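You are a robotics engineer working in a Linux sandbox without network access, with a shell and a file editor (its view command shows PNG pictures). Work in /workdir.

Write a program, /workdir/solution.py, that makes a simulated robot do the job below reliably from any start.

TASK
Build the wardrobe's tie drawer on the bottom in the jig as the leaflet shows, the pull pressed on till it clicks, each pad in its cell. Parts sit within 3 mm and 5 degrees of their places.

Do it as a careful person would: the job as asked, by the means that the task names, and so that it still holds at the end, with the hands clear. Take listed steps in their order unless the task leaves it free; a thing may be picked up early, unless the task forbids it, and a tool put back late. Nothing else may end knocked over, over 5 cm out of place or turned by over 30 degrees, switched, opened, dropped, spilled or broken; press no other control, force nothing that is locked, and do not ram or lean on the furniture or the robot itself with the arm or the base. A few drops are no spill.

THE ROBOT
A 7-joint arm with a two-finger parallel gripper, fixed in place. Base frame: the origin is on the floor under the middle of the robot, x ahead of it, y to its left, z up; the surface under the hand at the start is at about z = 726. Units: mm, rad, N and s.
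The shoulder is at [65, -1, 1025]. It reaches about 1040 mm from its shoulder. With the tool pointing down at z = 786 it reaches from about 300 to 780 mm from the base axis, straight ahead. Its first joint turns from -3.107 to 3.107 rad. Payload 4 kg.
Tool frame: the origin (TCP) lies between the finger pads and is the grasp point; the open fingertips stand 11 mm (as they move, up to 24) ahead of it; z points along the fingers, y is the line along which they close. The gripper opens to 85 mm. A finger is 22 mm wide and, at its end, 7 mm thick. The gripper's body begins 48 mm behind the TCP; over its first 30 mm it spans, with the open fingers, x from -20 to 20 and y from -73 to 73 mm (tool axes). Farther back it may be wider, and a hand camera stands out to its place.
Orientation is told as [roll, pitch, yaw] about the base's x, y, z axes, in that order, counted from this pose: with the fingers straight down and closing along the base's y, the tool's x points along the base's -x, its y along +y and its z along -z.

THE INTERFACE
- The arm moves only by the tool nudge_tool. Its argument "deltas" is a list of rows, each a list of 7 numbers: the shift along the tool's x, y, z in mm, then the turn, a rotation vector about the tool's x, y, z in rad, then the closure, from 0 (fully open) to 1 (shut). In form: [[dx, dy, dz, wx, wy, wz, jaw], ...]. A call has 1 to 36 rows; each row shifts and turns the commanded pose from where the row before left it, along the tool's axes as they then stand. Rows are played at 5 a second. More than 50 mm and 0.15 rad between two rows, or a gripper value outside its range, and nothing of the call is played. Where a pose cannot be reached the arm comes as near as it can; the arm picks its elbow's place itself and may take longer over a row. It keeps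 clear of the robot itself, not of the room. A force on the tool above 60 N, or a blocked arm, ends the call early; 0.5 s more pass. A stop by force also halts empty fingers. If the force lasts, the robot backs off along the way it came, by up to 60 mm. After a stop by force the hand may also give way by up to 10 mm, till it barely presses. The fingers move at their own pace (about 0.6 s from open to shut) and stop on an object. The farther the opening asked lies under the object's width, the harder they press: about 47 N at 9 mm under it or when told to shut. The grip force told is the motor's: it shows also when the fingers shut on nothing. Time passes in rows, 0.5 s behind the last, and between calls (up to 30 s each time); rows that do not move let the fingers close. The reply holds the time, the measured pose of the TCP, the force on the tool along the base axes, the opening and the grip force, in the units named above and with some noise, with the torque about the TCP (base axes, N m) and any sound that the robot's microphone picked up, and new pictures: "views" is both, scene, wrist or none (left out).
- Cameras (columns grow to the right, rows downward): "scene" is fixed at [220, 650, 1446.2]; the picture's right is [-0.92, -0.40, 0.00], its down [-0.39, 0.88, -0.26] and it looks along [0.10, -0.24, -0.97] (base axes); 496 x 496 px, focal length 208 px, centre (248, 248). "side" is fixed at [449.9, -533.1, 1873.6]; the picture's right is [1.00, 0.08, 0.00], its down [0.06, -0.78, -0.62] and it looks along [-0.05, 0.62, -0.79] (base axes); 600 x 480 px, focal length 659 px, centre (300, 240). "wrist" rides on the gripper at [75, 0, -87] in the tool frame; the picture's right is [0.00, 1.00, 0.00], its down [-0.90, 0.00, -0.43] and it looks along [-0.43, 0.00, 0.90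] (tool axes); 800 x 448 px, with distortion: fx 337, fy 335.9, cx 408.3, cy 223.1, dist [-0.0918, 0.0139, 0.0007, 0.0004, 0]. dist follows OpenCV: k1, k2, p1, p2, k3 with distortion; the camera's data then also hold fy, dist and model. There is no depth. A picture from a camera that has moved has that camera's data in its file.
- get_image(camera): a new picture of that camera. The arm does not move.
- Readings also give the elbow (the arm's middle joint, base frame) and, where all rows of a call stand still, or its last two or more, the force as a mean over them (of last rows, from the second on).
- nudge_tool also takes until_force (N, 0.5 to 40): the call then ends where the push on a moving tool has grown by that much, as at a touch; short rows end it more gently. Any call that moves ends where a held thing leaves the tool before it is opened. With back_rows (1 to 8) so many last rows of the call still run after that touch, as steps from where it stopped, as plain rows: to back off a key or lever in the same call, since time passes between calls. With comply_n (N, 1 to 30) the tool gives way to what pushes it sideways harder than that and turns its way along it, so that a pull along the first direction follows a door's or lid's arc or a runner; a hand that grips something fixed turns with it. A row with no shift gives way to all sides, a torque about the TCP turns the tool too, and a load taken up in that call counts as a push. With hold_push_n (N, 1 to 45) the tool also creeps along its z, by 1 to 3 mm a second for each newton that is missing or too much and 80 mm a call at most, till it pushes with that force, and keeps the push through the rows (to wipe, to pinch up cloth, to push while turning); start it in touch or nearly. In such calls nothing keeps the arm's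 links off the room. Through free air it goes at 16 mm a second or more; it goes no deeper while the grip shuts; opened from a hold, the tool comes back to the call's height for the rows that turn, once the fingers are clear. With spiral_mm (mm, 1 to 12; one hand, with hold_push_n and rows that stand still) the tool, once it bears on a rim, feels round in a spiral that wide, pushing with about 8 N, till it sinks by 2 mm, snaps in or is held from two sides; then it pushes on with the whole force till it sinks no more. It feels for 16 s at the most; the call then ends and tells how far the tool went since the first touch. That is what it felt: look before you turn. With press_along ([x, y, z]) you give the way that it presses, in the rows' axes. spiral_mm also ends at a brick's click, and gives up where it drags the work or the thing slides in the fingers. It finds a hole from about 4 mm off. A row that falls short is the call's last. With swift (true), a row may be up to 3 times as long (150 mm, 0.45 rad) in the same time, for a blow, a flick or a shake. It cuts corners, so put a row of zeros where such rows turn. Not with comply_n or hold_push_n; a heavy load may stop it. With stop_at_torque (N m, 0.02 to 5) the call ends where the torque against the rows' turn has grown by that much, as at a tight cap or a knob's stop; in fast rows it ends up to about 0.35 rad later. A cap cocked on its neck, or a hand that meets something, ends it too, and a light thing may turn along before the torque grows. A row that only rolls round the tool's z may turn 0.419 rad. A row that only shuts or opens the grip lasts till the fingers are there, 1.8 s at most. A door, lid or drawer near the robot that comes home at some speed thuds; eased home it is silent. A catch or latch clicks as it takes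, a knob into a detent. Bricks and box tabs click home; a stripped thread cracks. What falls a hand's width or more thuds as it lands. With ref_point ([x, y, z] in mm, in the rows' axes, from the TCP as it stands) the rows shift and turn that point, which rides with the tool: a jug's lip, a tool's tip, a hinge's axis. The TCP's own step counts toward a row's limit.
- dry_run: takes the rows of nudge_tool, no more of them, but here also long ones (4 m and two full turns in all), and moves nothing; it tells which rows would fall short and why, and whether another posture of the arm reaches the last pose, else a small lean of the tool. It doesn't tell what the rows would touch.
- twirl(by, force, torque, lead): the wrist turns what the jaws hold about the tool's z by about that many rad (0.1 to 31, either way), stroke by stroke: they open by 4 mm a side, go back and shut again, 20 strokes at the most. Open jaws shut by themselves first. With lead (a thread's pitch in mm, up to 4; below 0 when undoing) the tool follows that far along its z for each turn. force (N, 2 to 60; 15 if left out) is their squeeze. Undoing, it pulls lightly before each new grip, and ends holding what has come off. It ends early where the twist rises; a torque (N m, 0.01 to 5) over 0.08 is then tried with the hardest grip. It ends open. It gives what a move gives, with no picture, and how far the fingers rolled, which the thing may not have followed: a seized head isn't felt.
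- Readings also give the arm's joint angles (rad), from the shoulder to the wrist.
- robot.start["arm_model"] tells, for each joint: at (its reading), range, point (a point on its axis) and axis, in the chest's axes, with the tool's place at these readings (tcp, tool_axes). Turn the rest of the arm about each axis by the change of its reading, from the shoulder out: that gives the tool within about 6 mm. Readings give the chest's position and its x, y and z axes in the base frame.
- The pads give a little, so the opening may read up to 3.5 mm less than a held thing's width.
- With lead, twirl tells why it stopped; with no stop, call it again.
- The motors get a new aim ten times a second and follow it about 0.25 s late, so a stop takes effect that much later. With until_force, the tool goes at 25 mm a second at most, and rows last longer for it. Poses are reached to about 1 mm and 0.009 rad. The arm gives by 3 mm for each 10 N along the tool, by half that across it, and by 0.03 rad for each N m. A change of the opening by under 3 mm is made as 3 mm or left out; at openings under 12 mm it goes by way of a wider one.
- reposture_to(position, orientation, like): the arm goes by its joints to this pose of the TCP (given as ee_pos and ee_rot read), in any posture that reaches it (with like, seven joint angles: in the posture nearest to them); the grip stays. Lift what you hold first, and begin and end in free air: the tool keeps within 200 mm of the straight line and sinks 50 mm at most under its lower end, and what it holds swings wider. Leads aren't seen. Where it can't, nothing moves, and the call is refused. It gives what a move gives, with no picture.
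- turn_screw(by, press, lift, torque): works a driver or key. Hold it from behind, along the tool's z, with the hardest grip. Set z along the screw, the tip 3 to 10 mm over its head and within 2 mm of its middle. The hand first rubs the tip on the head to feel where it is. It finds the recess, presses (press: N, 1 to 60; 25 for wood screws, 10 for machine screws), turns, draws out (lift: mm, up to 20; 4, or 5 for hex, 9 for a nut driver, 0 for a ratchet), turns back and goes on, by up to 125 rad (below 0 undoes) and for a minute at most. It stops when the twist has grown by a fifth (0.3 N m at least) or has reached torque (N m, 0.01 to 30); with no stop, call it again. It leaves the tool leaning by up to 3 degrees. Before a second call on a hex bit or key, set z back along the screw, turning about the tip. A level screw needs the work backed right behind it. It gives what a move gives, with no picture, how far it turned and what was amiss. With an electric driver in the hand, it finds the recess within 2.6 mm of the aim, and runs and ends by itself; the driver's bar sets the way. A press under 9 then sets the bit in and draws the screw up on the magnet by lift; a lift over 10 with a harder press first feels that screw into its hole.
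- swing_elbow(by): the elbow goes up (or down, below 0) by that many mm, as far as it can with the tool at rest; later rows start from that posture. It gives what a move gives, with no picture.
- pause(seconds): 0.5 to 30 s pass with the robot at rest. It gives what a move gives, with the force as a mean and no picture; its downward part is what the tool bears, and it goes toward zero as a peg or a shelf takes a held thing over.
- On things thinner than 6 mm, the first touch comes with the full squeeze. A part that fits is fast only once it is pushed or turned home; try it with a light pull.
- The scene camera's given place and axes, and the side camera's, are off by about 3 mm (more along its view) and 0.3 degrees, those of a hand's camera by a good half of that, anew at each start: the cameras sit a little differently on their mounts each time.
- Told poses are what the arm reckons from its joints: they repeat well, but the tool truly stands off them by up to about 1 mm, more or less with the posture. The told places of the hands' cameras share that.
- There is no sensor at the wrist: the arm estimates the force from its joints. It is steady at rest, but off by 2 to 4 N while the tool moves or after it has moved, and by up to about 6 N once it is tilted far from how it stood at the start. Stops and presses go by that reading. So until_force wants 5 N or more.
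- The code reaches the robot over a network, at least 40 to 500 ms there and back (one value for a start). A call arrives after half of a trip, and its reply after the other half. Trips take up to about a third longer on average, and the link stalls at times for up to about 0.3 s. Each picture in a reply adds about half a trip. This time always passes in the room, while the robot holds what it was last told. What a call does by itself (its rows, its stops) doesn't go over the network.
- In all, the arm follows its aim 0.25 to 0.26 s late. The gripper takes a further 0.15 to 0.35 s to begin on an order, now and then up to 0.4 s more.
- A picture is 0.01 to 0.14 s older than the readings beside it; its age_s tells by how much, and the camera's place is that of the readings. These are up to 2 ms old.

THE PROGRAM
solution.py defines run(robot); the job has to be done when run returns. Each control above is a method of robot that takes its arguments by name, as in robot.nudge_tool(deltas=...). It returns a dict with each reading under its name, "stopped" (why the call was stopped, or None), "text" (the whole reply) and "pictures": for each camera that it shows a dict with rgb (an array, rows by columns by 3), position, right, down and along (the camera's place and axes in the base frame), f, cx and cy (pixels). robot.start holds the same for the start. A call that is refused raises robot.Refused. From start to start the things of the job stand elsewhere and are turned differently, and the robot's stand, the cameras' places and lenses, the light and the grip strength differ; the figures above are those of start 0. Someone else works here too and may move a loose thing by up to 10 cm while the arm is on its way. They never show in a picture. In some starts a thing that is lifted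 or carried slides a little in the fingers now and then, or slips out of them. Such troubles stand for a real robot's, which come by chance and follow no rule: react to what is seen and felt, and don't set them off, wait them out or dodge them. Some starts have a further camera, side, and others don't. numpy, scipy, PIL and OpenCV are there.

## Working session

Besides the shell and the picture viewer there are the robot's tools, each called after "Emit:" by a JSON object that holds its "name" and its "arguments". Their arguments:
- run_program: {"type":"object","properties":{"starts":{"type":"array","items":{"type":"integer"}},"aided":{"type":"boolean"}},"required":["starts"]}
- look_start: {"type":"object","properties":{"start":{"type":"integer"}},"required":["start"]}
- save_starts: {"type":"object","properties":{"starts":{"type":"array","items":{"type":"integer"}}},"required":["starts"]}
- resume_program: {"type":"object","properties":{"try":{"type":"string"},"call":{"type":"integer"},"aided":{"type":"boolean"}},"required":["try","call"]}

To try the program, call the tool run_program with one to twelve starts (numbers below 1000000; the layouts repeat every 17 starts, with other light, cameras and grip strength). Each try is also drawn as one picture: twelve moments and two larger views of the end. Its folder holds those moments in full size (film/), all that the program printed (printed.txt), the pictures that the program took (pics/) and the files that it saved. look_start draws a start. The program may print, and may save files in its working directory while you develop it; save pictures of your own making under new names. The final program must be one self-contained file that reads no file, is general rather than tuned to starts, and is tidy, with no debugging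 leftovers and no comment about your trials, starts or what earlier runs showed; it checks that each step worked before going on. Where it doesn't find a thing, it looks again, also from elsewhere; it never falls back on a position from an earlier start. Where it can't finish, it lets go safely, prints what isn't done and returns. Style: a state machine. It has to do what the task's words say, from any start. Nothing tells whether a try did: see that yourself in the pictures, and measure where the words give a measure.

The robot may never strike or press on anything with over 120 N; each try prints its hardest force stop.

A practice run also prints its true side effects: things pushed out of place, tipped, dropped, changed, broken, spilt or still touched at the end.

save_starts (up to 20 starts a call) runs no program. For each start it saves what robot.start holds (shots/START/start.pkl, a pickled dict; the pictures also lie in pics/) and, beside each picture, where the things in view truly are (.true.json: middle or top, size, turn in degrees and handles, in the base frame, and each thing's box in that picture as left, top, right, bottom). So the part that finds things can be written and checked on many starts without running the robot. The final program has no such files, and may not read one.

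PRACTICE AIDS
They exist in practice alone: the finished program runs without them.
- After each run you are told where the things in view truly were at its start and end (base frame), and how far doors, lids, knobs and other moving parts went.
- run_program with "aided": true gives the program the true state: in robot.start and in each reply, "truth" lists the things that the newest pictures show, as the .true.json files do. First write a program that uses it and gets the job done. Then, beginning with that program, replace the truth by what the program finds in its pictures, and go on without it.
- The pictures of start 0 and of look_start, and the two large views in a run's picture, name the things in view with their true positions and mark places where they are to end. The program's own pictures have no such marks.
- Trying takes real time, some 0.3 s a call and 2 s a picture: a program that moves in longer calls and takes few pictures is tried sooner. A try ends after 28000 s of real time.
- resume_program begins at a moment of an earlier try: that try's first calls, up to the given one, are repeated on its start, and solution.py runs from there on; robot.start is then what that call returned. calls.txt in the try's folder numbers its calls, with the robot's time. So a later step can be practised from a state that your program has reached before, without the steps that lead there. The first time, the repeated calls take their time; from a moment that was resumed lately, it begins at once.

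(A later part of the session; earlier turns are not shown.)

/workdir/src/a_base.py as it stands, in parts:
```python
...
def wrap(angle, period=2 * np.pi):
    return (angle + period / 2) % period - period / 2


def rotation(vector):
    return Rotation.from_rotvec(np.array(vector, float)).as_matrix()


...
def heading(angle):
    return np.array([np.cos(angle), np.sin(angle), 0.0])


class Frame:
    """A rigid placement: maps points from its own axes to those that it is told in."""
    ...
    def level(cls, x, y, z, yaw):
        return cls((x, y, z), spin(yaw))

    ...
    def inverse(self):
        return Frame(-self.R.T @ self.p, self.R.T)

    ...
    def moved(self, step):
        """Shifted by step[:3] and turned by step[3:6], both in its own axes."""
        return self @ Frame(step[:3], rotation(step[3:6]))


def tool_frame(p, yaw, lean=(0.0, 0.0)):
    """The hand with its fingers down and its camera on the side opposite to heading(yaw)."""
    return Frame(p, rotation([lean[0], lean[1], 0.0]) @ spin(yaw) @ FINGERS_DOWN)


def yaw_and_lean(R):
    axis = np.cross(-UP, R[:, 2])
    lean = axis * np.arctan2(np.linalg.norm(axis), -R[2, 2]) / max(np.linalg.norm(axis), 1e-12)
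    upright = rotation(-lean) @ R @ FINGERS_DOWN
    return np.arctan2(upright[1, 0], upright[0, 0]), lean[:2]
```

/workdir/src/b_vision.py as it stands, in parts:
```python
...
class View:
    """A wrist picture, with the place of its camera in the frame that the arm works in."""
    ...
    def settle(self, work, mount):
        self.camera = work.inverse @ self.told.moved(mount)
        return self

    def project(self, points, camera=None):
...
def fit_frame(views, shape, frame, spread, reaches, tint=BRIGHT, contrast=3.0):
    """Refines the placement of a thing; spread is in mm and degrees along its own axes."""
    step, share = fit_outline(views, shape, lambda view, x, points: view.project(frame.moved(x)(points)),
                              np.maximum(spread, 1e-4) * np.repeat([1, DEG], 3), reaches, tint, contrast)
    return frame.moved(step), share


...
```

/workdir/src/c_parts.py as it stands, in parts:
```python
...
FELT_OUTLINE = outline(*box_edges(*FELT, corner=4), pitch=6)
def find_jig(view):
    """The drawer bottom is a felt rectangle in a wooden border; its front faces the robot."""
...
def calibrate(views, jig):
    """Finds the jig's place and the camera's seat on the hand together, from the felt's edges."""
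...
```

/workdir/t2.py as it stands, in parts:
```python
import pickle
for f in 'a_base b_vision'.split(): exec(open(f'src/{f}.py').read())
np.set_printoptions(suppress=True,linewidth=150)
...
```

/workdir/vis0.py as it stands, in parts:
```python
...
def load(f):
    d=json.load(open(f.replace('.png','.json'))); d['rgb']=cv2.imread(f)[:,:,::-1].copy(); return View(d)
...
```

```bash
cd /workdir && cat > src/d_arm.py <<'E'
# ---------------------------------------------------------------- the arm

class Trouble(Exception):
    """A step did not work out; the message says how."""


class Linkage:
    """The arm's kinematics, to tell what it reaches and to choose a plain elbow-up posture."""

    def __init__(self, start):
        model = start["arm_model"]
        self.chest = Frame(start["chest position"], np.array(start["chest axes"]).T)
        self.rest, self.limits = np.array(model["at"]), np.array(model["range"])
        self.points, self.axes = np.array(model["point"]), np.array(model["axis"], float)
        self.axes /= np.linalg.norm(self.axes, axis=1, keepdims=True)
        self.tool = Frame(model["tcp"], np.array(model["tool_axes"]).T)

    def forward(self, joints):
        link, points, axes = self.chest, [], []
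        for point, axis, R in zip(self.points, self.axes,
                                  rotation(self.axes * (joints - self.rest)[:, None])):
            points.append(link(point))
            axes.append(link.R @ axis)
            link = link @ Frame(point - R @ point, R)
        tool = link @ self.tool
        return tool, np.hstack([np.cross(axes, tool.p - points) / 300, axes]).T

    def posture(self, goal):
        """Joint angles that put the tool at goal (base frame) with some margin, or None."""
        bearing = np.arctan2(goal.p[1], goal.p[0] - self.points[0, 0])
        joints = np.array([bearing, 0.6, 0, 1.5, 0, 1.0, wrap(yaw_and_lean(goal.R)[0] - bearing - np.pi)])
        free = [0, 1, 3, 4, 5, 6]
        for _ in range(25):
            tool, slope = self.forward(joints)
            miss = np.r_[(goal.p - tool.p) / 300, Rotation.from_matrix(goal.R @ tool.R.T).as_rotvec()]
            if np.abs(miss).max() < 1e-3:
                clear = np.all(np.abs(joints - self.limits.mean(1)) < np.ptp(self.limits, axis=1) / 2 - 0.08)
                return joints if clear and joints[3] > 0.45 else None
            slope = slope[:, free]
            joints[free] += np.clip(np.linalg.solve(slope.T @ slope + 1e-4 * np.eye(6), slope.T @ miss), -0.4, 0.4)
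        return None


class Arm:
    """Moves the hand to poses in the work frame, and takes pictures."""

    def __init__(self, robot):
        self.robot = robot
        self.linkage = Linkage(robot.start)
        self.work = Frame()
        self.mount = np.zeros(6)
        self.reply = robot.start
        self.aim = self.tool
        self.gap = robot.start["opening"]

    @property
    def tool(self):
        R = Rotation.from_euler("xyz", self.reply["ee_rot"]).as_matrix() @ FINGERS_DOWN
        return self.work.inverse @ Frame(self.reply["ee_pos"], R)

    @property
    def opening(self):
        return self.reply["opening"]

    def work_in(self, frame):
        self.aim = frame.inverse @ self.work @ self.aim
        self.work = frame

    def reaches(self, goal):
        return self.linkage.posture(self.work @ goal) is not None

    def easy_yaw(self, p):
        """The yaw that leaves the last joint in the middle of its range at p."""
        towards = self.work.inverse(self.linkage.points[0]) - p
        return np.arctan2(towards[1], towards[0])

    def rows(self, start, goal, stride):
        """Rows from start to goal that turn the way round that the last joint allows."""
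        (yaw0, lean0), (yaw1, lean1) = yaw_and_lean(start.R), yaw_and_lean(goal.R)
        easy0, easy1 = self.easy_yaw(start.p), self.easy_yaw(goal.p)
        turn = wrap(yaw1 - easy1) + wrap(easy1 - easy0) - wrap(yaw0 - easy0)
        if abs(wrap(turn)) < 0.3:
            turn = wrap(turn)
        count = int(1 + max(np.linalg.norm(goal.p - start.p) / stride,
                            (abs(turn) + np.linalg.norm(lean1 - lean0)) / 0.14))
        rows, last = [], start
        for t in np.arange(1, count + 1) / count:
            pose = tool_frame(start.p + t * (goal.p - start.p), yaw0 + t * turn, lean0 + t * (lean1 - lean0))
            step = last.inverse @ pose
            rows.append([*step.p, *Rotation.from_matrix(step.R).as_rotvec()])
            last = pose
        return rows

    def move(self, *goals, gap=None, stride=45, rest=0, picture=False, **options):
        """Goes through the goals; tells whether the call ran to its end unstopped."""
        self.gap = self.gap if gap is None else gap
        rows = []
        for goal in goals:
            rows += self.rows(self.aim, goal, stride)
            self.aim = goal
        jaw = float(np.clip(1 - self.gap / 85, 0, 1))
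        rows = [[*map(float, row), jaw] for row in rows + [[0] * 6] * rest]
        while rows:
            call, rows = rows[:36], rows[36:]
            views = "wrist" if picture and not rows else "none"
            self.reply = self.robot.nudge_tool(deltas=call, views=views, **options)
            LOG('move', self, options)
            if self.reply["stopped"]:
                break
        off = self.aim.inverse @ self.tool
        if (self.reply["stopped"] or "hold_push_n" in options or np.linalg.norm(off.p) > 4
                or Rotation.from_matrix(off.R).magnitude() > 3 * DEG):
            self.aim = self.tool
            return False
        return True

    def go(self, *goals, **options):
        """A move through free air, which has to arrive."""
        if not self.move(*goals, **options):
            raise Trouble(f"the hand did not get to its place ({self.reply['stopped'] or 'out of reach'})")

    def look(self, *goals, **options):
        self.go(*goals, rest=2, picture=True, **options)
        LOG('view', self, None)
        return View(self.reply["pictures"]["wrist"], self.opening).settle(self.work, self.mount)

    def grip(self, gap):
        self.move(gap=gap, rest=1)
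        return self.opening

    def reposture(self, goal):
        target = self.work @ goal
        turn = Rotation.from_matrix(target.R @ FINGERS_DOWN).as_euler("xyz")
        self.reply = self.robot.reposture_to(position=target.p.tolist(), orientation=turn.tolist(),
                                             like=self.linkage.posture(target).tolist())
        self.aim = self.tool


def raised(frame, height):
    return Frame(frame.p + UP * height, frame.R)


def at_height(frame, z):
    return raised(frame, z - frame.p[2])


def viewpoint(eye, yaw, tilt=0.0):
    """The tool pose with the camera at eye; at a tilt of 25 degrees it looks straight down."""
    R = tool_frame(eye, yaw, heading(yaw + np.pi / 2) * tilt).R
    return Frame(np.array(eye, float) - R @ CAMERA_IN_TOOL, R)


E
cat >> src/c_parts.py <<'E'
@dataclass
class Kind:
    """A kind of panel. Its axes: origin amid the top face, x along it, grooves towards +y."""
    length: float
    thickness: float
    height: float
    cuts: tuple
    grip_at: float
    foot: float = 0.0

    @property
    def outline(self):
        half, side = self.length / 2, self.thickness / 2
        marks = [-half] + [x for middle, width in self.cuts for x in (middle - width / 2, middle + width / 2)] + [half]
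        spans = list(zip(marks[::2], marks[1::2]))
        notched = self.thickness < 8
        long = [((b - 1.5, side, 0), (a + 1.5, side, 0)) for a, b in spans]
        long += [((a + 1.5, -side, 0), (b - 1.5, -side, 0)) for a, b in (spans if notched else [(-half, half)])]
        low = -side + 1 if notched else side - 3.3
        cross = [((b, low, 0), (b, side - 1, 0)) for _, b in spans[:-1]]
        cross += [((a, side - 1, 0), (a, low, 0)) for a, _ in spans[1:]]
        tip = half + (6.5 if self.foot else 0)
        end = min(side - 1, 3.5)
        cross += [((tip, -end, 0), (tip, end, 0)), ((-tip, end, 0), (-tip, -end, 0))]
        return tuple(np.vstack(pair) for pair in zip(outline(*long, pitch=3), outline(*cross, pitch=0.6)))


WALL_CUTS = ((-120, 7.7), (-58.5, 7), (0, 7), (58.5, 7), (120, 7.7))
SIDE = Kind(179, 12, 48, ((-31, 7), (31, 7)), grip_at=18, foot=7)
FRONT = Kind(276, 12, 60, WALL_CUTS, grip_at=0)
BACK = Kind(276, 12, 48, WALL_CUTS, grip_at=0)
LONG = Kind(235, 6, 36, ((-58.5, 9), (0, 9), (58.5, 9)), grip_at=0)
SHORT = Kind(187, 6, 36, (), grip_at=13)


@dataclass
class Panel:
    name: str
    kind: Kind
    rack: Frame
    home: Frame
    entry: float


def panel(name, kind, rack_x, rack_yaw, x, y, yaw, entry):
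    return Panel(name, kind, Frame.level(rack_x, 0, kind.height - 6, rack_yaw * DEG),
                 Frame.level(x, y, kind.height, yaw * DEG), entry)


PANELS = [
    panel("left side", SIDE, -205, -90, -120, 0, -90, 7),
    panel("right side", SIDE, -255, 90, 120, 0, 90, 7),
    panel("front", FRONT, -355, -90, 0, -96, 0, 48),
    panel("back", BACK, -305, -90, 0, 96, 180, 48),
    panel("first long divider", LONG, 195, 90, 0, -31, 0, 48),
    panel("second long divider", LONG, 225, 90, 0, 31, 0, 48),
    panel("first short divider", SHORT, 255, 90, -58.5, 0, 90, 60),
    panel("second short divider", SHORT, 285, 90, 0, 0, 90, 60),
    panel("third short divider", SHORT, 315, 90, 58.5, 0, 90, 60),
]


E
cat > src/z_dev.py <<'E'
import pickle
VIEWS = []
def fmt(f):
    return '(%.2f %.2f %.2f | %.2f %.2f %.2f)' % (*f.p, *(Rotation.from_matrix(f.R).as_rotvec() / DEG))
def LOG(what, arm, extra):
    r = arm.reply
    if what == 'view':
        VIEWS.append(dict(pic=r['pictures']['wrist'], opening=r['opening'], work=(arm.work.p, arm.work.R), mount=arm.mount, tool=(arm.tool.p, arm.tool.R), clock=r['clock'], truth=r.get('truth')))
        NOTE('  view', len(VIEWS) - 1)
    else:
        t = arm.tool; y, l = yaw_and_lean(t.R)
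        NOTE('  t=%.1f' % r['clock'], 'tcp', t.p.round(1), 'yaw %.1f' % (y / DEG), 'lean', (l / DEG).round(1), 'off', (t.p - arm.aim.p).round(1), 'F', (arm.work.R.T @ r['wrist_force']).round(0), 'op', r['opening'], r['grasp_force'], extra or '', r['stopped'] or '',
             *[k + ':' + str(r[k]) for k in r if k not in ('clock', 'ee_pos', 'ee_rot', 'wrist_force', 'torque', 'opening', 'grasp_force', 'joint angles', 'elbow', 'chest position', 'chest axes', 'stopped', 'text', 'pictures', 'truth')])
NOTES = []
def NOTE(*a):
    NOTES.append(' '.join(map(str, a)))
_run = run
def run(robot):
    np.set_printoptions(suppress=True, linewidth=200)
    try:
        _run(robot)
    finally:
        pickle.dump(VIEWS, open('views.pkl', 'wb'))
        open('notes.txt', 'w').write('\n'.join(NOTES) + '\n')
E
cat > src/e_test.py <<'E'
def run(robot):
    arm = Arm(robot)
    arm.go(at_height(arm.aim, 1090), gap=85)
    arm.reposture(viewpoint((480, 200, 1170), 0.4 + np.pi, 15 * DEG))
    jig = find_jig(arm.look())
    arm.work_in(jig)
    views = [arm.look(viewpoint(e, a * DEG, t * DEG)) for e, a, t in (((-150, 0, 220), 0, 0), ((0, 130, 220), -90, 0), ((0, 20, 240), -90, 22), ((150, 0, 220), 180, 0))]
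    jig, arm.mount, share = calibrate(views, jig)
    arm.work_in(jig)
    NOTE('jig', fmt(jig), arm.mount, share)
    for part in PANELS:
        NOTE('==', part.name)
        kind = part.kind
        def grasp(f):
            yaw = -90 * DEG + wrap(f.yaw + 90 * DEG, np.pi)
            return tool_frame(f.p - heading(yaw) * kind.grip_at, yaw)
        arm.go(at_height(arm.aim, 150))
        g = grasp(part.rack)
        view = arm.look(at_height(g, 150), raised(g, 60), gap=kind.thickness + 14)
        f, share = fit_frame([view], kind.outline, part.rack, [3, 1.5, .3, 0, 0, 1], (10, 5, 2))
        NOTE('rack', fmt(part.rack.inverse @ f), share)
        g = grasp(f)
        arm.go(raised(g, 30))
        arm.move(g, stride=10, until_force=12, rest=1)
        arm.grip(0)
        view = arm.look()
        f, share = fit_frame([view], kind.outline, f, [2, 1, .3, 0, 0, 1], (6, 3, 2))
        NOTE('gripped', fmt(part.rack.inverse @ f), share)
        held = arm.tool.inverse @ f
        top = 75 + kind.height + kind.foot
        arm.go(raised(arm.aim, 20), stride=8)
        arm.go(at_height(arm.aim, top))
        hover = raised(part.home, part.entry + 4)
        g = hover @ held.inverse
        view = arm.look(at_height(g, top), g)
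        for k in range(5):
            f, share = fit_frame([view], kind.outline, arm.tool @ held, [2, .5, 2, 0, 2, .5], (6, 3, 2))
            NOTE('held loose', fmt((arm.tool @ held).inverse @ f), share)
            f, share = fit_frame([view], kind.outline, arm.tool @ held, [1, .5, .2, 0, .02, .5], (6, 3, 2))
            NOTE('held tight', fmt((arm.tool @ held).inverse @ f), share)
            felt, share = fit_frame([view], FELT_OUTLINE, Frame(), [.5, .5, .3, 0, 0, .1], (3, 2), -WARM, 5)
            NOTE('felt', fmt(felt), share)
            goal = felt @ hover
            err = goal.inverse @ f
            NOTE('err', fmt(err))
            foot = err([0, 0, -kind.height])
            if k and abs(foot[0]) < .2 and abs(foot[1]) < .2 and abs(err.yaw) < .08 * DEG:
                break
            g = Frame.level(*goal.p, goal.yaw) @ Frame.level(*f([0, 0, -kind.height])[:2], f.p[2], f.yaw).inverse @ arm.aim
            view = arm.look(raised(g, 3).moved([0, 0, 0, 0, 0, DEG]), raised(g, 3), g)
        g = arm.aim
        ok = arm.move(raised(g, -9), stride=1.5, until_force=8, rest=2)
        NOTE('entered', ok)
        if not ok and arm.tool.p[2] > g.p[2] - 6:
            arm.move(rest=3, hold_push_n=15, spiral_mm=2)
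            NOTE(arm.reply['text'])
        arm.move(raised(arm.aim, g.p[2] - part.entry - 4 - arm.aim.p[2]), stride=5, until_force=20, rest=2)
        arm.move(rest=8, hold_push_n=40)
        NOTE('depth', arm.tool.p[2] - (g.p[2] - part.entry - 4))
        arm.grip(kind.thickness + 14)
        view = arm.look(raised(arm.aim, 50), stride=20)
        f, share = fit_frame([view], kind.outline, part.home, [2, 2, 2, 0, 1, 1], (6, 3, 2))
        NOTE('home', fmt(part.home.inverse @ f), share)
    arm.look(viewpoint((0, 20, 260), -90 * DEG, 22 * DEG), gap=85)


E
cat src/{a_base,b_vision,c_parts,d_arm,e_test,z_dev}.py > solution.py && python -c "import solution"
```

```text
(no output)
```

Emit:
{"name": "run_program", "arguments": {"starts": [1], "aided": true}}

```text
start 1: the program crashed; ended at 59 s after 26 calls; force stops 0; side effects: none; picture: runs/010_start1/film.png
truly, at the start (base frame, mm): drawer side middle [415.0, 160.0, 755.0], turned -90.0 degrees; drawer side middle [415.0, 210.0, 755.0], turned 90.0 degrees; beech drawer back middle [415.0, 260.0, 759.0], turned -180.0 degrees; walnut drawer front middle [415.0, 310.0, 765.0], turned -180.0 degrees; long divider middle [415.0, -240.0, 753.0], turned 0.0 degrees; long divider middle [415.0, -270.0, 753.0], turned 0.0 degrees; short divider middle [415.0, -300.0, 753.0], turned 0.0 degrees; short divider middle [415.0, -330.0, 753.0], turned 0.0 degrees; short divider middle [415.0, -360.0, 753.0], turned 0.0 degrees; watch cushion middle [279.0, -360.0, 737.0], turned -9.0 degrees; watch cushion middle [293.0, -495.0, 737.0], turned -47.0 degrees; watch cushion middle [396.0, -504.0, 737.0], turned 36.0 degrees; ring pad middle [523.0, -426.0, 735.0], turned 90.0 degrees; ring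 pad middle [577.0, -296.0, 735.0], turned 88.0 degrees; edge pull middle [584.0, -45.0, 725.0], turned -95.0 degrees; drawer bottom middle [415.0, -45.0, 736.0], turned -90.0 degrees
truly, at the end (base frame, mm): drawer side middle [416.0, 76.0, 761.0], turned -90.0 degrees; drawer side middle [415.0, 210.0, 755.0], turned 90.0 degrees; beech drawer back middle [415.0, 260.0, 759.0], turned -180.0 degrees; walnut drawer front middle [415.0, 310.0, 765.0], turned -180.0 degrees; long divider middle [415.0, -240.0, 753.0], turned 0.0 degrees; long divider middle [415.0, -270.0, 753.0], turned 0.0 degrees; short divider middle [415.0, -300.0, 753.0], turned 0.0 degrees; short divider middle [415.0, -330.0, 753.0], turned 0.0 degrees; short divider middle [415.0, -360.0, 753.0], turned 0.0 degrees; watch cushion middle [279.0, -360.0, 737.0], turned -9.0 degrees; watch cushion middle [293.0, -495.0, 737.0], turned -47.0 degrees; watch cushion middle [396.0, -504.0, 737.0], turned 36.0 degrees; ring pad middle [523.0, -426.0, 735.0], turned 90.0 degrees; ring pad middle [577.0, -296.0, 735.0], turned 88.0 degrees; edge pull middle [584.0, -45.0, 725.0], turned -95.0 degrees; drawer bottom middle [415.0, -45.0, 736.0], turned -90.0 degrees
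Traceback (most recent call last):
  File "solution.py", line 580, in run
    _run(robot)
    ~~~~^^^^^^^
  File "solution.py", line 554, in run
    view = arm.look(raised(arm.aim, 50), stride=20)
  File "solution.py", line 464, in look
    self.go(*goals, rest=2, picture=True, **options)
    ~~~~~~~^^^^^^^^^^^^^^^^^^^^^^^^^^^^^^^^^^^^^^^^^
  File "solution.py", line 461, in go
    raise Trouble(f"the hand did not get to its place ({self.reply['stopped'] or 'out of reach'})")
<run_path>.Trouble: the hand did not get to its place (out of reach)
```

```bash
cd /workdir && cat runs/010_start1/notes.txt | cut -c1-260; tail -8 runs/010_start1/calls.txt | cut -c1-400
```

```text
  t=1.0 tcp [ 457.8  -38.1 1090.3] yaw 0.0 lean [ 0. -0.] off [-0.3  0.2  0.3] F [-1.  0. -0.] op 85.1 0.1   joints allow a turn about the tool's z of:[6.283, -0.698]
  t=10.1 tcp [ 434.2  180.2 1067. ] yaw -157.1 lean [  5.6 -13.8] off [0.  0.  0.3] F [-1.  1. -1.] op 85.1 0.1   mean force:[-1.44, 0.91, -0.55] joints allow a turn about the tool's z of:[2.967, -3.142]
  view 0
  t=15.7 tcp [-75.5  -0.1 132.5] yaw 0.1 lean [-0.   0.3] off [-0.5 -0.1 -0.5] F [-1. -0.  0.] op 85.1 0.0   mean force:[0.05, 0.79, -0.28] joints allow a turn about the tool's z of:[5.76, -2.793]
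  view 1
  t=19.3 tcp [ -0.7  55.  131.9] yaw -90.0 lean [0.1 0.4] off [-0.7  0.  -1.1] F [-0. -1. -1.] op 85.1 0.0   mean force:[-0.89, 0.28, -1.45] joints allow a turn about the tool's z of:[4.189, -4.014]
  view 2
  t=21.3 tcp [ -0.5 -16.7 130.7] yaw -89.8 lean [21.9  0.2] off [-0.5  0.3 -0.5] F [ 0. -1. -1.] op 85.1 0.1   mean force:[-0.9, -0.28, -0.45] joints allow a turn about the tool's z of:[4.538, -4.189]
  view 3
  t=25.4 tcp [ 74.2   0.5 132.1] yaw -179.7 lean [0.1 0.3] off [-0.8  0.5 -0.9] F [-2.  1. -0.] op 85.1 0.1   mean force:[0.65, 1.88, -0.15] joints allow a turn about the tool's z of:[2.967, -5.585]
  view 4
jig (414.13 -45.31 741.26 | 0.00 0.00 -89.99) [-1.52195756 -0.39616902  2.46318009  0.00153978  0.00012818 -0.00126714] 1.0
== left side
  t=26.6 tcp [ 75.9  -0.5 149.7] yaw -179.8 lean [0.3 0.3] off [-0.9  0.  -0.3] F [-1.  0. -1.] op 85.1 0.0   joints allow a turn about the tool's z of:[3.142, -5.585]
  t=30.4 tcp [-205.4   17.8  102.2] yaw -89.9 lean [0.1 0.4] off [-0.4 -0.2  0.2] F [-2. -3.  0.] op 26.8 0.0   mean force:[-2.4, 1.56, -0.41] joints allow a turn about the tool's z of:[3.665, -4.538]
  view 5
rack (-0.18 0.30 0.15 | -0.00 -0.00 -0.02) 1.0
  t=31.4 tcp [-205.8   17.8   71.8] yaw -89.9 lean [-0.   0.3] off [-1.1 -0.4 -0.3] F [-1. -1.  0.] op 26.8 0.0   joints allow a turn about the tool's z of:[3.665, -4.538]
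  t=33.5 tcp [-205.9   17.8   42.2] yaw -89.9 lean [-0.   0.4] off [-1.2 -0.4  0.1] F [-1. -1. -1.] op 26.8 0.0 {'until_force': 12}  joints allow a turn about the tool's z of:[3.665, -4.538]
  t=35.0 tcp [-205.6   17.9   42.3] yaw -89.8 lean [0.1 0.3] off [-0.9 -0.3  0.2] F [-0. -1. -1.] op 12.1 37.9   mean force:[-0.84, 0.67, -0.62] joints allow a turn about the tool's z of:[3.665, -4.538]
  t=36.0 tcp [-205.6   17.9   42.3] yaw -89.8 lean [0.1 0.3] off [-0.9 -0.3  0.2] F [ 0. -1. -1.] op 12.1 37.7   mean force:[-0.73, -0.03, -0.58] joints allow a turn about the tool's z of:[3.665, -4.538]
  view 6
gripped (-0.29 -0.32 0.12 | -0.00 -0.00 -0.05) 1.0
  t=37.4 tcp [-206.3   18.3   62.3] yaw -89.9 lean [0.1 0.4] off [-1.6  0.1  0.2] F [-1. -1. -1.] op 12.1 37.5   joints allow a turn about the tool's z of:[3.665, -4.538]
  t=38.6 tcp [-205.7   18.2  130.4] yaw -89.9 lean [0.1 0.4] off [-1.   0.   0.4] F [ 0. -0.  0.] op 12.1 37.7   joints allow a turn about the tool's z of:[3.84, -4.538]
  t=40.5 tcp [-121.2   17.3   58.5] yaw -89.9 lean [0.1 0.4] off [-0.9 -0.3 -0.7] F [-1. -1.  0.] op 12.1 38.1   mean force:[-1.17, 0.7, -0.72] joints allow a turn about the tool's z of:[4.014, -4.363]
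  view 7
held loose (-0.30 0.29 -0.28 | -0.00 -0.69 0.06) 0.9016393442622951
held tight (-0.22 0.27 0.01 | 0.00 -0.00 0.09) 0.8983050847457628
felt (-0.01 -0.19 -0.00 | 0.00 0.00 -0.02) 0.7555555555555555
err (-0.02 -0.69 -0.67 | -0.11 -0.00 -0.05)
  t=42.3 tcp [-121.1   17.8   59.8] yaw -89.8 lean [0.1 0.4] off [-1.6  0.2 -0. ] F [-0. -2. -0.] op 12.1 38.0   mean force:[-1.73, 0.45, -0.45] joints allow a turn about the tool's z of:[4.014, -4.363]
  view 8
held loose (-1.39 0.43 0.26 | 0.00 -1.23 0.05) 0.8688524590163934
held tight (-1.24 0.38 0.04 | 0.00 -0.00 0.08) 0.7741935483870968
felt (-0.05 -0.16 -0.03 | 0.00 0.00 -0.04) 0.7608695652173914
err (-1.48 -0.38 0.69 | -0.11 -0.00 0.12)
  t=44.1 tcp [-120.    16.2   58.8] yaw -89.9 lean [0.2 0.4] off [-1.   0.1 -0.4] F [ 0. -1. -0.] op 12.1 37.2   mean force:[-0.84, -0.4, -0.36] joints allow a turn about the tool's z of:[4.014, -4.363]
  view 9
held loose (-0.05 0.35 -0.05 | 0.00 -0.72 0.08) 0.9193548387096774
held tight (0.02 0.31 0.04 | 0.00 -0.00 0.08) 0.8852459016393442
felt (0.12 -0.22 0.07 | -0.00 -0.00 -0.03) 0.7291666666666666
err (1.30 0.43 -0.43 | -0.11 0.06 -0.06)
  t=45.9 tcp [-121.    17.4   59.3] yaw -89.7 lean [0.2 0.4] off [-1.6  0.  -0.3] F [ 0. -2.  1.] op 12.1 37.5   mean force:[-1.69, -0.12, 1.22] joints allow a turn about the tool's z of:[4.014, -4.363]
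  view 10
held loose (-0.34 0.21 -0.33 | -0.00 -0.77 -0.01) 0.9032258064516129
held tight (-0.25 0.17 0.00 | 0.00 -0.00 0.00) 0.8813559322033898
felt (0.03 -0.14 0.02 | 0.00 -0.00 -0.04) 0.7608695652173914
err (-0.07 -0.55 0.08 | -0.12 0.11 0.10)
  t=47.7 tcp [-119.9   17.1   58.9] yaw -89.7 lean [0.3 0.5] off [-1.2 -0.1 -0.6] F [-1. -2.  2.] op 12.1 38.1   mean force:[-2.39, 1.43, 1.61] joints allow a turn about the tool's z of:[4.014, -4.363]
  view 11
held loose (0.00 0.13 -0.42 | -0.00 -0.72 0.02) 0.8688524590163934
held tight (0.07 0.06 -0.04 | -0.00 -0.00 -0.01) 0.8983050847457628
felt (-0.17 -0.26 -0.10 | 0.00 0.00 -0.03) 0.7
err (0.40 0.65 -0.29 | -0.17 0.23 0.08)
  t=49.5 tcp [-120.7   17.5   59.6] yaw -89.9 lean [0.4 0.5] off [-1.5  0.1 -0.2] F [-1. -2. -0.] op 12.1 37.7   mean force:[-2.4, 1.26, -0.27] joints allow a turn about the tool's z of:[4.014, -4.363]
  view 12
  t=52.1 tcp [-120.6   17.3   50.4] yaw -89.9 lean [0.3 0.5] off [-1.4 -0.1 -0.4] F [-1. -2.  1.] op 12.1 37.7 {'until_force': 8}  mean force:[-1.87, 1.25, 0.55] joints allow a turn about the tool's z of:[4.014, -4.363]
entered True
  t=53.3 tcp [-120.7   17.6   48.3] yaw -89.9 lean [0.3 0.5] off [-1.5  0.2 -0.5] F [-1. -2.  1.] op 12.1 37.2 {'until_force': 20}  mean force:[-2.12, 1.22, 1.17] joints allow a turn about the tool's z of:[4.014, -4.363]
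  t=55.6 tcp [-120.9   17.5   48.2] yaw -90.0 lean [0.6 0.4] off [-1.7  0.1 -0.6] F [  1. -10.  39.] op 12.1 37.6 {'hold_push_n': 40}  mean force:[-9.31, -1.09, 33.35] joints allow a turn about the tool's z of:[4.014, -4.363]
depth -0.5976487121586089
  t=57.4 tcp [-120.9   17.8   48.1] yaw -89.9 lean [0.6 0.3] off [ 0.   0.3 -0.1] F [ 1. -3.  0.] op 25.9 0.0   mean force:[-3.17, -0.71, 0.77] joints allow a turn about the tool's z of:[4.014, -4.363]
  t=59.0 tcp [-120.6   18.1   81.7] yaw -89.9 lean [0.1 0.3] off [  0.3   0.6 -16.5] F [ 0. -1. -1.] op 25.9 0.0   mean force:[-0.57, -0.21, -0.47] joints allow a turn about the tool's z of:[4.014, -4.363]
19 45.9 s nudge_tool
20 47.7 s nudge_tool
21 49.5 s nudge_tool
22 52.1 s nudge_tool
23 53.3 s nudge_tool
24 55.6 s nudge_tool
25 57.4 s nudge_tool
26 59.0 s nudge_tool
```

```bash
cd /workdir && cat > dv.py <<'E'
import pickle,sys,glob
for f in 'a_base b_vision c_parts d_arm'.split(): exec(open(f'src/{f}.py').read())
np.set_printoptions(suppress=True,linewidth=170)
def fmt(f): return '(%.2f %.2f %.2f | %.2f %.2f %.2f)' % (*f.p, *(Rotation.from_matrix(f.R).as_rotvec() / DEG))
def views(run):
    out=[]
    for d in pickle.load(open(glob.glob(f'runs/{run}*/views.pkl')[0],'rb')):
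        v=View(d['pic'],d['opening']).settle(Frame(*d['work']),d['mount']); v.tool=Frame(*d['tool']); v.truth=d['truth']; v.work=Frame(*d['work']); v.clock=d['clock']; out.append(v)
    return out
def draw(v,pts=(),crop=None,sc=1,label=''):
    im=v.rgb[:,:,::-1].astype(np.uint8).copy(); x0,y0,x1,y1=crop or (0,0,800,448)
    im=cv2.resize(im[y0:y1,x0:x1],None,fx=sc,fy=sc,interpolation=cv2.INTER_CUBIC if sc>=1 else cv2.INTER_AREA)
    for P,col in zip(pts,[(0,255,0),(0,0,255),(255,0,0),(255,0,255),(0,255,255),(255,255,0)]*3):
        for u in v.project(P): cv2.circle(im,tuple(int(round(t)) for t in (u-[x0,y0]+.5)*sc-.5),1 if sc>1 else 0,col,-1)
    cv2.putText(im,str(label),(4,14),0,.5,(0,255,255),1)
    return im
def sheet(L,n,out='tmp/m.png'):
    H=max(i.shape[0] for i in L);W=max(i.shape[1] for i in L)
    L=[cv2.copyMakeBorder(i,0,H-i.shape[0],0,W-i.shape[1],0) for i in L]; L+=[np.zeros_like(L[0])]*((-len(L))%n)
    cv2.imwrite(out,np.vstack([np.hstack(L[i:i+n]) for i in range(0,len(L),n)]))
if __name__=='__main__':
    V=views(sys.argv[1]); sheet([draw(V[int(k)],sc=float(sys.argv[3]),label=k) for k in sys.argv[4:]],int(sys.argv[2]))
E
python - <<'E'
from dv import *
V=views('010')
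f=Frame.level(-120,0,59,-np.pi/2)
sheet([draw(V[6],[],(280,0,540,400),2,6),draw(V[8],[],(280,0,540,400),2,8),draw(V[9],[f(SIDE.outline[0])],(280,0,540,400),2,9)],3)
E
```

```text
(no output)
```

View /workdir/tmp/m.png

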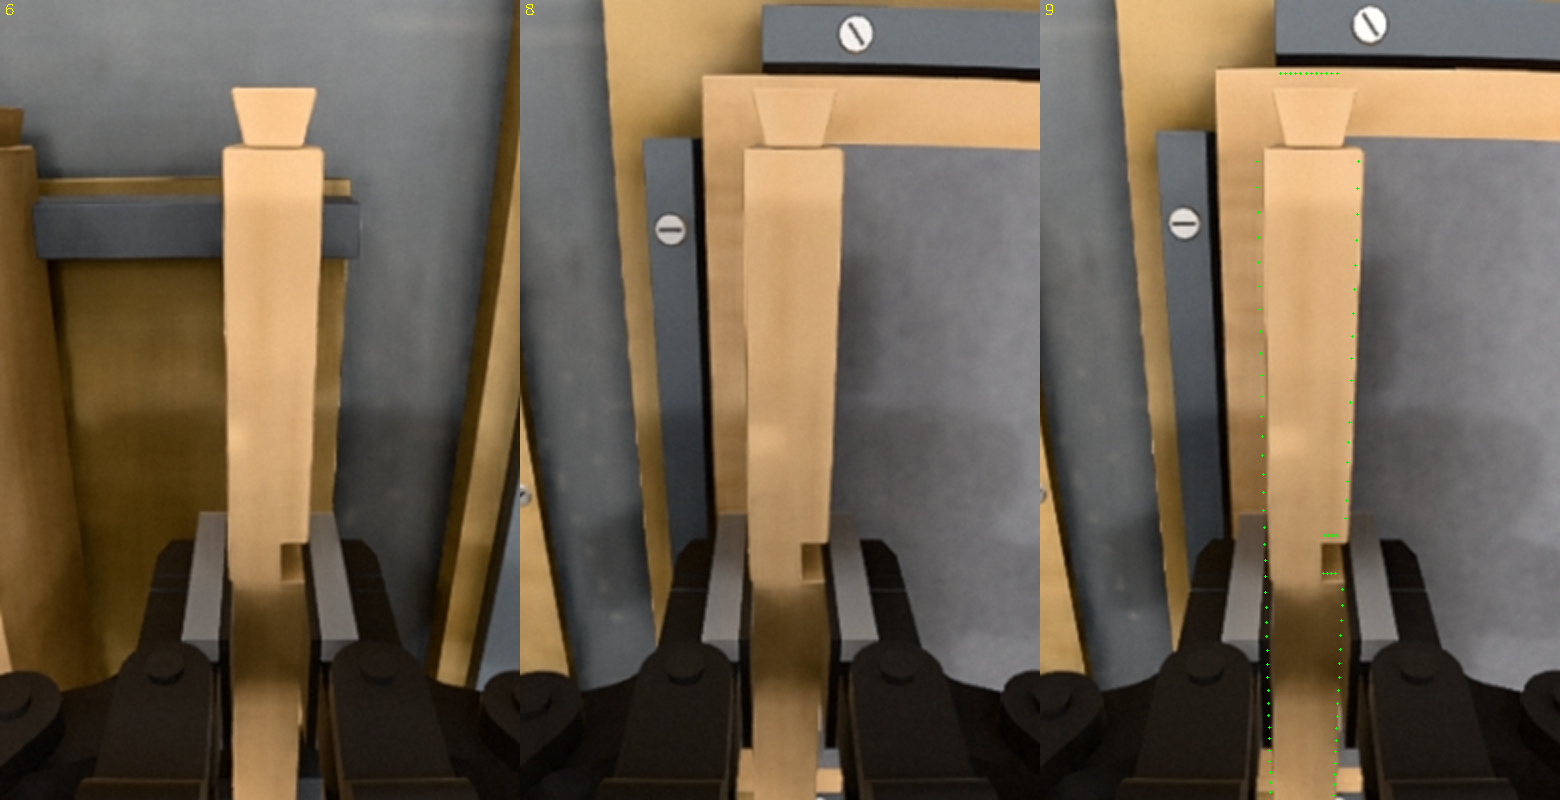

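```bash
cd /workdir && python - <<'E'
s=open('src/d_arm.py').read()
a=s.index("        off = self.aim.inverse @ self.tool"); b=s.index("    def look(")
s=s[:a]+'''        if self.reply["stopped"] or "hold_push_n" in options:
            self.aim = self.tool
        return not self.reply["stopped"]

    def go(self, *goals, **options):
        """A move through free air, which has to arrive; it also keeps the aim in step with the arm."""
        for _ in range(3):
            if not self.move(*goals, **options):
                raise Trouble(f"the hand was stopped on its way ({self.reply['stopped']})")
            off = self.aim.inverse @ self.tool
            drift = np.r_[off.p, Rotation.from_matrix(off.R).as_rotvec()]
            size = max(np.linalg.norm(drift[:3]) / 1.2, np.linalg.norm(drift[3:]) / 0.012)
            goals = [self.aim]
            self.aim = self.aim.moved(drift * (0.25 if size < 1 else 1))
            if size < 2.5:
                return
        raise Trouble("the hand did not reach its place")

'''+s[b:]
open('src/d_arm.py','w').write(s)
s=open('src/z_dev.py').read()
s=s.replace("'pictures', 'truth')])","'pictures', 'truth', 'mean force', \"joints allow a turn about the tool's z of\")])")
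open('src/z_dev.py','w').write(s)
s=open('src/e_test.py').read()
a=s.index("        view = arm.look()\n"); b=s.index("        arm.grip(kind.thickness + 14)")
s=s[:a]+'''        view = arm.look()
        f, share = fit_frame([view], kind.outline, f, [2, 1, .3, 0, 0, 1], (6, 3, 2))
        NOTE('gripped', fmt(part.rack.inverse @ f), share)
        incam = view.camera.inverse @ f
        top = 75 + kind.height + kind.foot
        arm.move(raised(arm.aim, 20), stride=8)
        arm.go(at_height(arm.aim, top))
        hover = raised(part.home, part.entry + 4)
        held = arm.tool.inverse @ (view.tool if 0 else Frame()) if 0 else None
        held = T0.inverse @ f
        g = hover @ held.inverse
        view = arm.look(at_height(g, top), g)
        for k in range(5):
            f0 = view.camera @ incam
            f, share = fit_frame([view], kind.outline, f0, [2, .5, 2, 0, 2, .5], (6, 3, 2))
            NOTE('held loose', fmt(f0.inverse @ f), share)
            f, share = fit_frame([view], kind.outline, f0, [.3, .3, .1, 0, .02, .3], (2, 1.5))
            NOTE('held tight', fmt(f0.inverse @ f), share)
            felt, share = fit_frame([view], FELT_OUTLINE, Frame(), [.3, .3, .3, 0, 0, .05], (3, 2), -WARM, 5)
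            NOTE('felt', fmt(felt), share)
            goal = felt @ hover
            err = goal.inverse @ f
            foot = err([0, 0, -kind.height])
            NOTE('err', fmt(err), foot.round(2))
            if abs(foot[0]) < .3 and abs(foot[1]) < .3 and abs(err.yaw) < .12 * DEG or k == 4:
                break
            g = Frame.level(*goal.p, goal.yaw) @ Frame.level(*f([0, 0, -kind.height])[:2], f.p[2], f.yaw).inverse @ tool_frame(arm.tool.p, yaw_and_lean(arm.tool.R)[0])
            view = arm.look(raised(g, 3).moved([3, 3, 0, 0, 0, DEG]), raised(g, 3).moved([3, 3, 0, 0, 0, DEG]), g)
        g = arm.aim
        seat = arm.tool.p[2] - (f.p[2] - part.home.p[2])
        ok = arm.move(raised(g, -9), stride=1.5, until_force=8, rest=2)
        NOTE('entered', ok)
        if not ok and arm.tool.p[2] > g.p[2] - 6:
            arm.move(rest=3, hold_push_n=15, spiral_mm=2)
            NOTE(arm.reply['text'])
        arm.move(at_height(arm.aim, seat), stride=5, until_force=30, rest=2)
        g = arm.aim
        arm.move(at_height(g, seat - 13), stride=4, rest=2)
        NOTE('depth', arm.tool.p[2] - seat)
        arm.move(at_height(g, seat + 3), stride=4, rest=3)
        arm.move(at_height(g, seat - 4), stride=4, rest=2)
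        arm.move(at_height(g, seat), stride=4, rest=2)
'''+s[b:]
s=s.replace("        held = arm.tool.inverse @ (view.tool if 0 else Frame()) if 0 else None\n","").replace("        incam = view","        T0 = arm.tool\n        incam = view")
open('src/e_test.py','w').write(s)
E
cat src/{a_base,b_vision,c_parts,d_arm,e_test,z_dev}.py > solution.py && python -c "import solution"
```

```text
(no output)
```

Emit:
{"name": "run_program", "arguments": {"starts": [1], "aided": false}}

```text
start 1: the program ran to its end; ended at 384 s after 196 calls; force stops 0; side effects: none; picture: runs/011_start1/film.png
truly, at the start (base frame, mm): drawer side middle [415.0, 160.0, 755.0], turned -90.0 degrees; drawer side middle [415.0, 210.0, 755.0], turned 90.0 degrees; beech drawer back middle [415.0, 260.0, 759.0], turned -180.0 degrees; walnut drawer front middle [415.0, 310.0, 765.0], turned -180.0 degrees; long divider middle [415.0, -240.0, 753.0], turned 0.0 degrees; long divider middle [415.0, -270.0, 753.0], turned 0.0 degrees; short divider middle [415.0, -300.0, 753.0], turned 0.0 degrees; short divider middle [415.0, -330.0, 753.0], turned 0.0 degrees; short divider middle [415.0, -360.0, 753.0], turned 0.0 degrees; watch cushion middle [279.0, -360.0, 737.0], turned -9.0 degrees; watch cushion middle [293.0, -495.0, 737.0], turned -47.0 degrees; watch cushion middle [396.0, -504.0, 737.0], turned 36.0 degrees; ring pad middle [523.0, -426.0, 735.0], turned 90.0 degrees; ring pad middle [577.0, -296.0, 735.0], turned 88.0 degrees; edge pull middle [584.0, -45.0, 725.0], turned -95.0 degrees; drawer bottom middle [415.0, -45.0, 736.0], turned -90.0 degrees
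truly, at the end (base frame, mm): drawer side middle [418.0, 95.0, 762.0], turned -113.0 degrees; drawer side middle [414.0, -163.0, 766.0], turned 92.0 degrees; beech drawer back middle [514.0, -40.0, 765.0], turned 88.0 degrees; walnut drawer front middle [273.0, 26.0, 765.0], turned -118.0 degrees; long divider middle [363.0, -40.0, 744.0], turned -90.0 degrees; long divider middle [444.0, -41.0, 759.0], turned -89.0 degrees; short divider middle [405.0, 33.0, 770.0], turned -2.0 degrees; short divider middle [412.0, -46.0, 773.0], turned 1.0 degrees; short divider middle [415.0, -101.0, 773.0], turned 2.0 degrees; watch cushion middle [279.0, -360.0, 737.0], turned -9.0 degrees; watch cushion middle [293.0, -495.0, 737.0], turned -47.0 degrees; watch cushion middle [396.0, -504.0, 737.0], turned 36.0 degrees; ring pad middle [523.0, -426.0, 735.0], turned 90.0 degrees; ring pad middle [577.0, -296.0, 735.0], turned 88.0 degrees; edge pull middle [584.0, -45.0, 725.0], turned -95.0 degrees; drawer bottom middle [415.0, -45.0, 736.0], turned -90.0 degrees
```

```bash
cd /workdir; grep -v "^  view" runs/011_start1/notes.txt | awk '/==/{p=1} p' | cut -c1-200 | head -90
```

```text
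== left side
  t=26.7 tcp [ 76.8  -0.5 150.7] yaw 179.9 lean [ 0.1 -0.2] off [-0.1 -0.   0.7] F [-1.  1.  0.] op 85.1 0.0  
  t=30.6 tcp [-204.6   17.6  101.4] yaw -90.0 lean [-0.2  0. ] off [ 0.4 -0.4 -0.6] F [-1. -3. -1.] op 26.8 0.0  
rack (-0.08 0.34 0.01 | -0.00 0.00 -0.01) 1.0
  t=31.6 tcp [-204.9   18.    71.9] yaw -90.0 lean [-0.3 -0. ] off [-0.2 -0.  -0.1] F [-1. -1. -0.] op 26.8 0.0  
  t=33.7 tcp [-205.    17.8   41.7] yaw -90.0 lean [-0.3 -0. ] off [-0.3 -0.2 -0.3] F [-0. -2. -1.] op 26.8 0.0 {'until_force': 12} 
  t=35.2 tcp [-204.9   18.    42. ] yaw -90.0 lean [-0.   0.1] off [-0.2 -0.  -0. ] F [-1. -2. -0.] op 12.1 38.3  
  t=36.2 tcp [-204.9   17.8   42. ] yaw -90.0 lean [-0.   0.1] off [-0.2 -0.2 -0. ] F [-0. -2. -1.] op 12.1 38.0  
gripped (-0.20 1.09 0.03 | -0.00 -0.00 -0.24) 0.9193548387096774
  t=37.6 tcp [-205.    18.    62.2] yaw -90.0 lean [0.1 0.1] off [-0.2  0.   0.2] F [-1. -2. -2.] op 12.1 37.8  
  t=38.8 tcp [-204.6   18.2  130.9] yaw -90.0 lean [0.1 0.1] off [0.2 0.2 0.9] F [-1. -2. -1.] op 12.1 37.2  
  t=40.7 tcp [-120.9   17.4   58.7] yaw -90.0 lean [0.1 0.1] off [ 0.2 -0.3 -0.3] F [-0.  0. -0.] op 12.1 37.7  
held loose (-0.00 0.02 -0.33 | 0.00 -0.87 -0.05) 0.8412698412698413
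held tight (0.08 0.03 0.00 | 0.00 -0.00 0.02) 0.7777777777777778
felt (0.01 0.01 0.01 | 0.00 -0.00 -0.02) 0.7608695652173914
err (0.44 -0.13 -0.25 | -0.00 0.04 -0.23) [  0.41  -0.13 -48.25]
  t=42.5 tcp [-121.1   18.3   59. ] yaw -89.6 lean [0.1 0.1] off [-0.3  0.5  0. ] F [ 1. -0. -0.] op 12.1 37.9  
held loose (-1.42 0.04 0.52 | -0.00 -1.25 -0.02) 0.84375
held tight (0.08 -0.01 0.00 | 0.00 -0.00 -0.02) 0.7903225806451613
felt (0.08 -0.19 0.14 | -0.00 -0.00 -0.00) 0.7346938775510204
err (-0.45 -0.16 -0.04 | -0.00 0.09 0.21) [ -0.52  -0.16 -48.04]
  t=44.3 tcp [-121.3   17.8   58.8] yaw -89.8 lean [0.1 0.1] off [-0.4  0.  -0.2] F [ 2. -0.  0.] op 12.1 37.8  
held loose (-0.06 -0.03 -0.42 | 0.00 -1.17 -0.15) 0.8125
held tight (0.07 -0.04 0.00 | 0.00 -0.00 -0.05) 0.8064516129032258
felt (-0.06 -0.23 -0.10 | 0.00 0.00 -0.01) 0.7608695652173914
err (0.10 -0.58 -0.22 | -0.04 0.09 -0.06) [  0.02  -0.62 -48.22]
  t=46.1 tcp [-121.    17.2   58.8] yaw -89.8 lean [-0.3  0.1] off [-0.3 -0.6 -0.2] F [ 0. -1.  1.] op 12.1 38.3  
held loose (-0.06 -0.03 -0.43 | 0.00 -1.23 -0.15) 0.8153846153846154
held tight (0.08 -0.02 0.00 | 0.00 -0.00 -0.03) 0.7580645161290323
felt (-0.03 -0.03 -0.05 | 0.00 0.00 -0.01) 0.7608695652173914
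err (0.48 -0.31 0.23 | -0.00 -0.34 -0.02) [  0.76  -0.31 -47.77]
  t=47.9 tcp [-120.6   18.3   58.6] yaw -89.8 lean [-0.2 -0.4] off [0.1 0.3 0. ] F [-1. -2.  1.] op 12.1 37.6  
held loose (-0.05 -0.05 -0.41 | 0.00 -1.13 -0.17) 0.84375
held tight (0.06 -0.06 0.00 | 0.00 -0.00 -0.09) 0.8064516129032258
felt (-0.03 -0.07 -0.05 | 0.00 0.00 -0.01) 0.6545454545454545
err (-0.40 0.40 -0.28 | 0.46 -0.21 -0.11) [ -0.22   0.79 -48.28]
  t=50.5 tcp [-120.9   18.3   49.5] yaw -89.8 lean [-0.2 -0.4] off [-0.2  0.3 -0.1] F [-1. -2. -1.] op 12.1 37.9 {'until_force': 8} 
entered True
  t=51.8 tcp [-121.3   18.2   48.4] yaw -89.8 lean [-0.2 -0.4] off [-0.6  0.2  0.5] F [-0. -3. -0.] op 12.1 37.3 {'until_force': 30} 
  t=53.6 tcp [-121.    18.3   48.1] yaw -89.8 lean [0.2 0. ] off [-0.3  0.3 13.2] F [ 2. -8. 29.] op 12.1 38.0  
depth 0.17569731018785717
  t=55.9 tcp [-120.8   17.8   50.8] yaw -89.8 lean [ 0.1 -0.3] off [-0.1 -0.2 -0.1] F [ 0. -3. -1.] op 12.1 37.4  
  t=57.4 tcp [-120.8   18.5   47.9] yaw -89.8 lean [ 0.2 -0.2] off [-0.1  0.5  4. ] F [-0. -4.  6.] op 12.1 37.9  
  t=58.9 tcp [-120.9   18.6   48.1] yaw -89.8 lean [ 0.2 -0.3] off [-0.2  0.6  0.2] F [-0. -3.  1.] op 12.1 37.8  
  t=60.3 tcp [-120.9   18.6   48.1] yaw -89.8 lean [ 0.2 -0.3] off [-0.2  0.6  0.2] F [-0. -2. -0.] op 25.9 0.1  
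  t=62.0 tcp [-120.5   17.5   98.4] yaw -89.8 lean [ 0.2 -0.3] off [ 0.2 -0.5  0.5] F [-1. -2. -1.] op 25.9 0.0  
home (-0.61 0.23 0.34 | -0.00 -0.04 -0.08) 1.0
== right side
  t=63.2 tcp [-120.6   18.2  151.2] yaw -89.8 lean [ 0.1 -0.2] off [0.  0.3 1.2] F [-2.  0. -0.] op 25.9 0.0  
  t=65.2 tcp [-254.9   17.6  101.2] yaw -89.8 lean [ 0. -0.] off [ 0.1 -0.4 -0.8] F [-0. -1. -2.] op 25.9 0.0  
rack (0.16 -0.44 -0.11 | 0.00 -0.00 -0.01) 1.0
  t=66.2 tcp [-254.1   17.7   70.9] yaw -89.8 lean [ 0.  -0.1] off [ 0.5 -0.4 -1. ] F [-1. -0. -0.] op 25.9 0.1  
  t=68.2 tcp [-255.    18.1   42. ] yaw -90.3 lean [ 0. -0.] off [-0.4 -0.   0.1] F [-0. -1.  0.] op 25.9 0.1 {'until_force': 12} 
  t=69.5 tcp [-254.9   18.4   42.1] yaw -90.3 lean [-0.1  0.5] off [-0.3  0.3  0.2] F [-1.  0.  0.] op 12.1 37.5  
  t=70.6 tcp [-254.9   18.4   42.1] yaw -90.3 lean [-0.1  0.5] off [-0.3  0.3  0.2] F [-1. -1.  0.] op 12.1 37.8  
gripped (0.29 -0.62 0.12 | 0.00 0.00 -0.09) 0.984375
  t=71.9 tcp [-254.6   18.5   62.2] yaw -90.3 lean [-0.1  0.5] off [0.1 0.3 0.2] F [-0. -1. -1.] op 12.1 38.2  
  t=73.2 tcp [-255.    18.2  130.9] yaw -90.3 lean [-0.1  0.1] off [-0.3 -0.   0.9] F [ 0. -1. -1.] op 12.1 38.0  
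  t=76.4 tcp [118.9  16.5  58.7] yaw -90.4 lean [-0.1  0.5] off [-0.6 -1.6 -0.3] F [-1. -0. -1.] op 12.1 37.6  
held loose (0.03 0.03 -0.06 | 0.00 0.41 -0.04) 0.84375
held tight (-0.02 0.01 0.02 | 0.00 0.00 -0.01) 0.875
felt (-0.15 -0.04 0.24 | 0.00 0.00 -0.03) 0.6111111111111112
err (-1.43 0.60 -0.70 | 0.07 0.12 -0.16) [ -1.53   0.66 -48.7 ]
  t=78.2 tcp [119.4  18.4  59.3] yaw -90.1 lean [0.  0.1] off [-0.1  0.4 -0.1] F [-1.  1. -1.] op 12.1 37.8  
held loose (0.03 -0.04 -0.06 | 0.00 0.41 0.02) 0.8615384615384616
held tight (-0.02 -0.04 0.02 | 0.00 0.00 0.02) 0.8923076923076924
felt (-0.22 -0.12 0.35 | -0.00 0.00 -0.03) 0.6
err (0.33 -0.14 -0.10 | -0.34 0.01 0.12) [  0.32  -0.42 -48.1 ]
  t=80.1 tcp [119.8  18.5  59.6] yaw -90.3 lean [0.  0.2] off [0.8 0.4 0.2] F [ 1.  0. -1.] op 12.1 38.1  
held loose (0.03 -0.03 -0.06 | 0.00 0.43 0.01) 0.8461538461538461
held tight (-0.02 -0.00 0.02 | 0.00 0.00 0.00) 0.875
felt (-0.22 -0.09 0.33 | -0.00 0.00 -0.03) 0.5915492957746479
err (0.46 -0.68 0.25 | -0.27 -0.04 -0.05) [  0.49  -0.91 -47.75]
  t=81.9 tcp [118.7  18.4  59.3] yaw -90.3 lean [0.1 0.2] off [-0.2  0.4 -0.1] F [ 1. -0.  0.] op 12.1 38.0  
held loose (0.05 -0.06 -0.05 | 0.00 0.38 0.02) 0.8615384615384616
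held tight (-0.00 -0.03 0.02 | 0.00 0.00 0.01) 0.9076923076923077
felt (-0.16 0.12 0.25 | -0.00 0.00 -0.02) 0.6111111111111112
err (0.49 0.42 -0.21 | -0.28 -0.06 -0.03) [  0.54   0.19 -48.21]
  t=83.7 tcp [119.7  18.   59.6] yaw -90.3 lean [0.1 0.2] off [0.8 0.1 0.1] F [-1. -1. -1.] op 12.1 38.1  
held loose (0.03 -0.01 -0.06 | 0.00 0.42 -0.00) 0.8461538461538461
held tight (-0.02 0.01 0.02 | 0.00 0.00 -0.03) 0.859375
felt (-0.17 -0.07 0.28 | -0.00 0.00 -0.03) 0.6056338028169014
err (-0.09 -0.25 0.13 | -0.29 -0.08 -0.07) [ -0.02  -0.49 -47.87]
  t=86.3 tcp [119.5  17.6  50.5] yaw -90.3 lean [0.1 0.1] off [ 0.4 -0.3 -0. ] F [-0.  0. -2.] op 12.1 37.5 {'until_force': 8} 
entered True
  t=87.5 tcp [119.2  17.4  48.4] yaw -90.3 lean [0.1 0.2] off [ 0.1 -0.5  0.2] F [-1. -1. -1.] op 12.1 37.1 {'until_force': 30} 
  t=89.4 tcp [119.2  17.8  48.1] yaw -90.3 lean [0.3 0.1] off [ 0.1 -0.1 12.9] F [-4. -7. 27.] op 12.1 37.7  
depth -0.09682744969403956
  t=91.6 tcp [119.7  17.6  51.1] yaw -90.2 lean [0.1 0.2] off [ 0.6 -0.3 -0.1] F [-3. -1. -1.] op 12.1 37.9  
  t=93.1 tcp [119.6  17.9  47.9] yaw -90.3 lean [0.3 0.1] off [0.5 0.  3.7] F [-3. -2.  6.] op 12.1 37.7  
```

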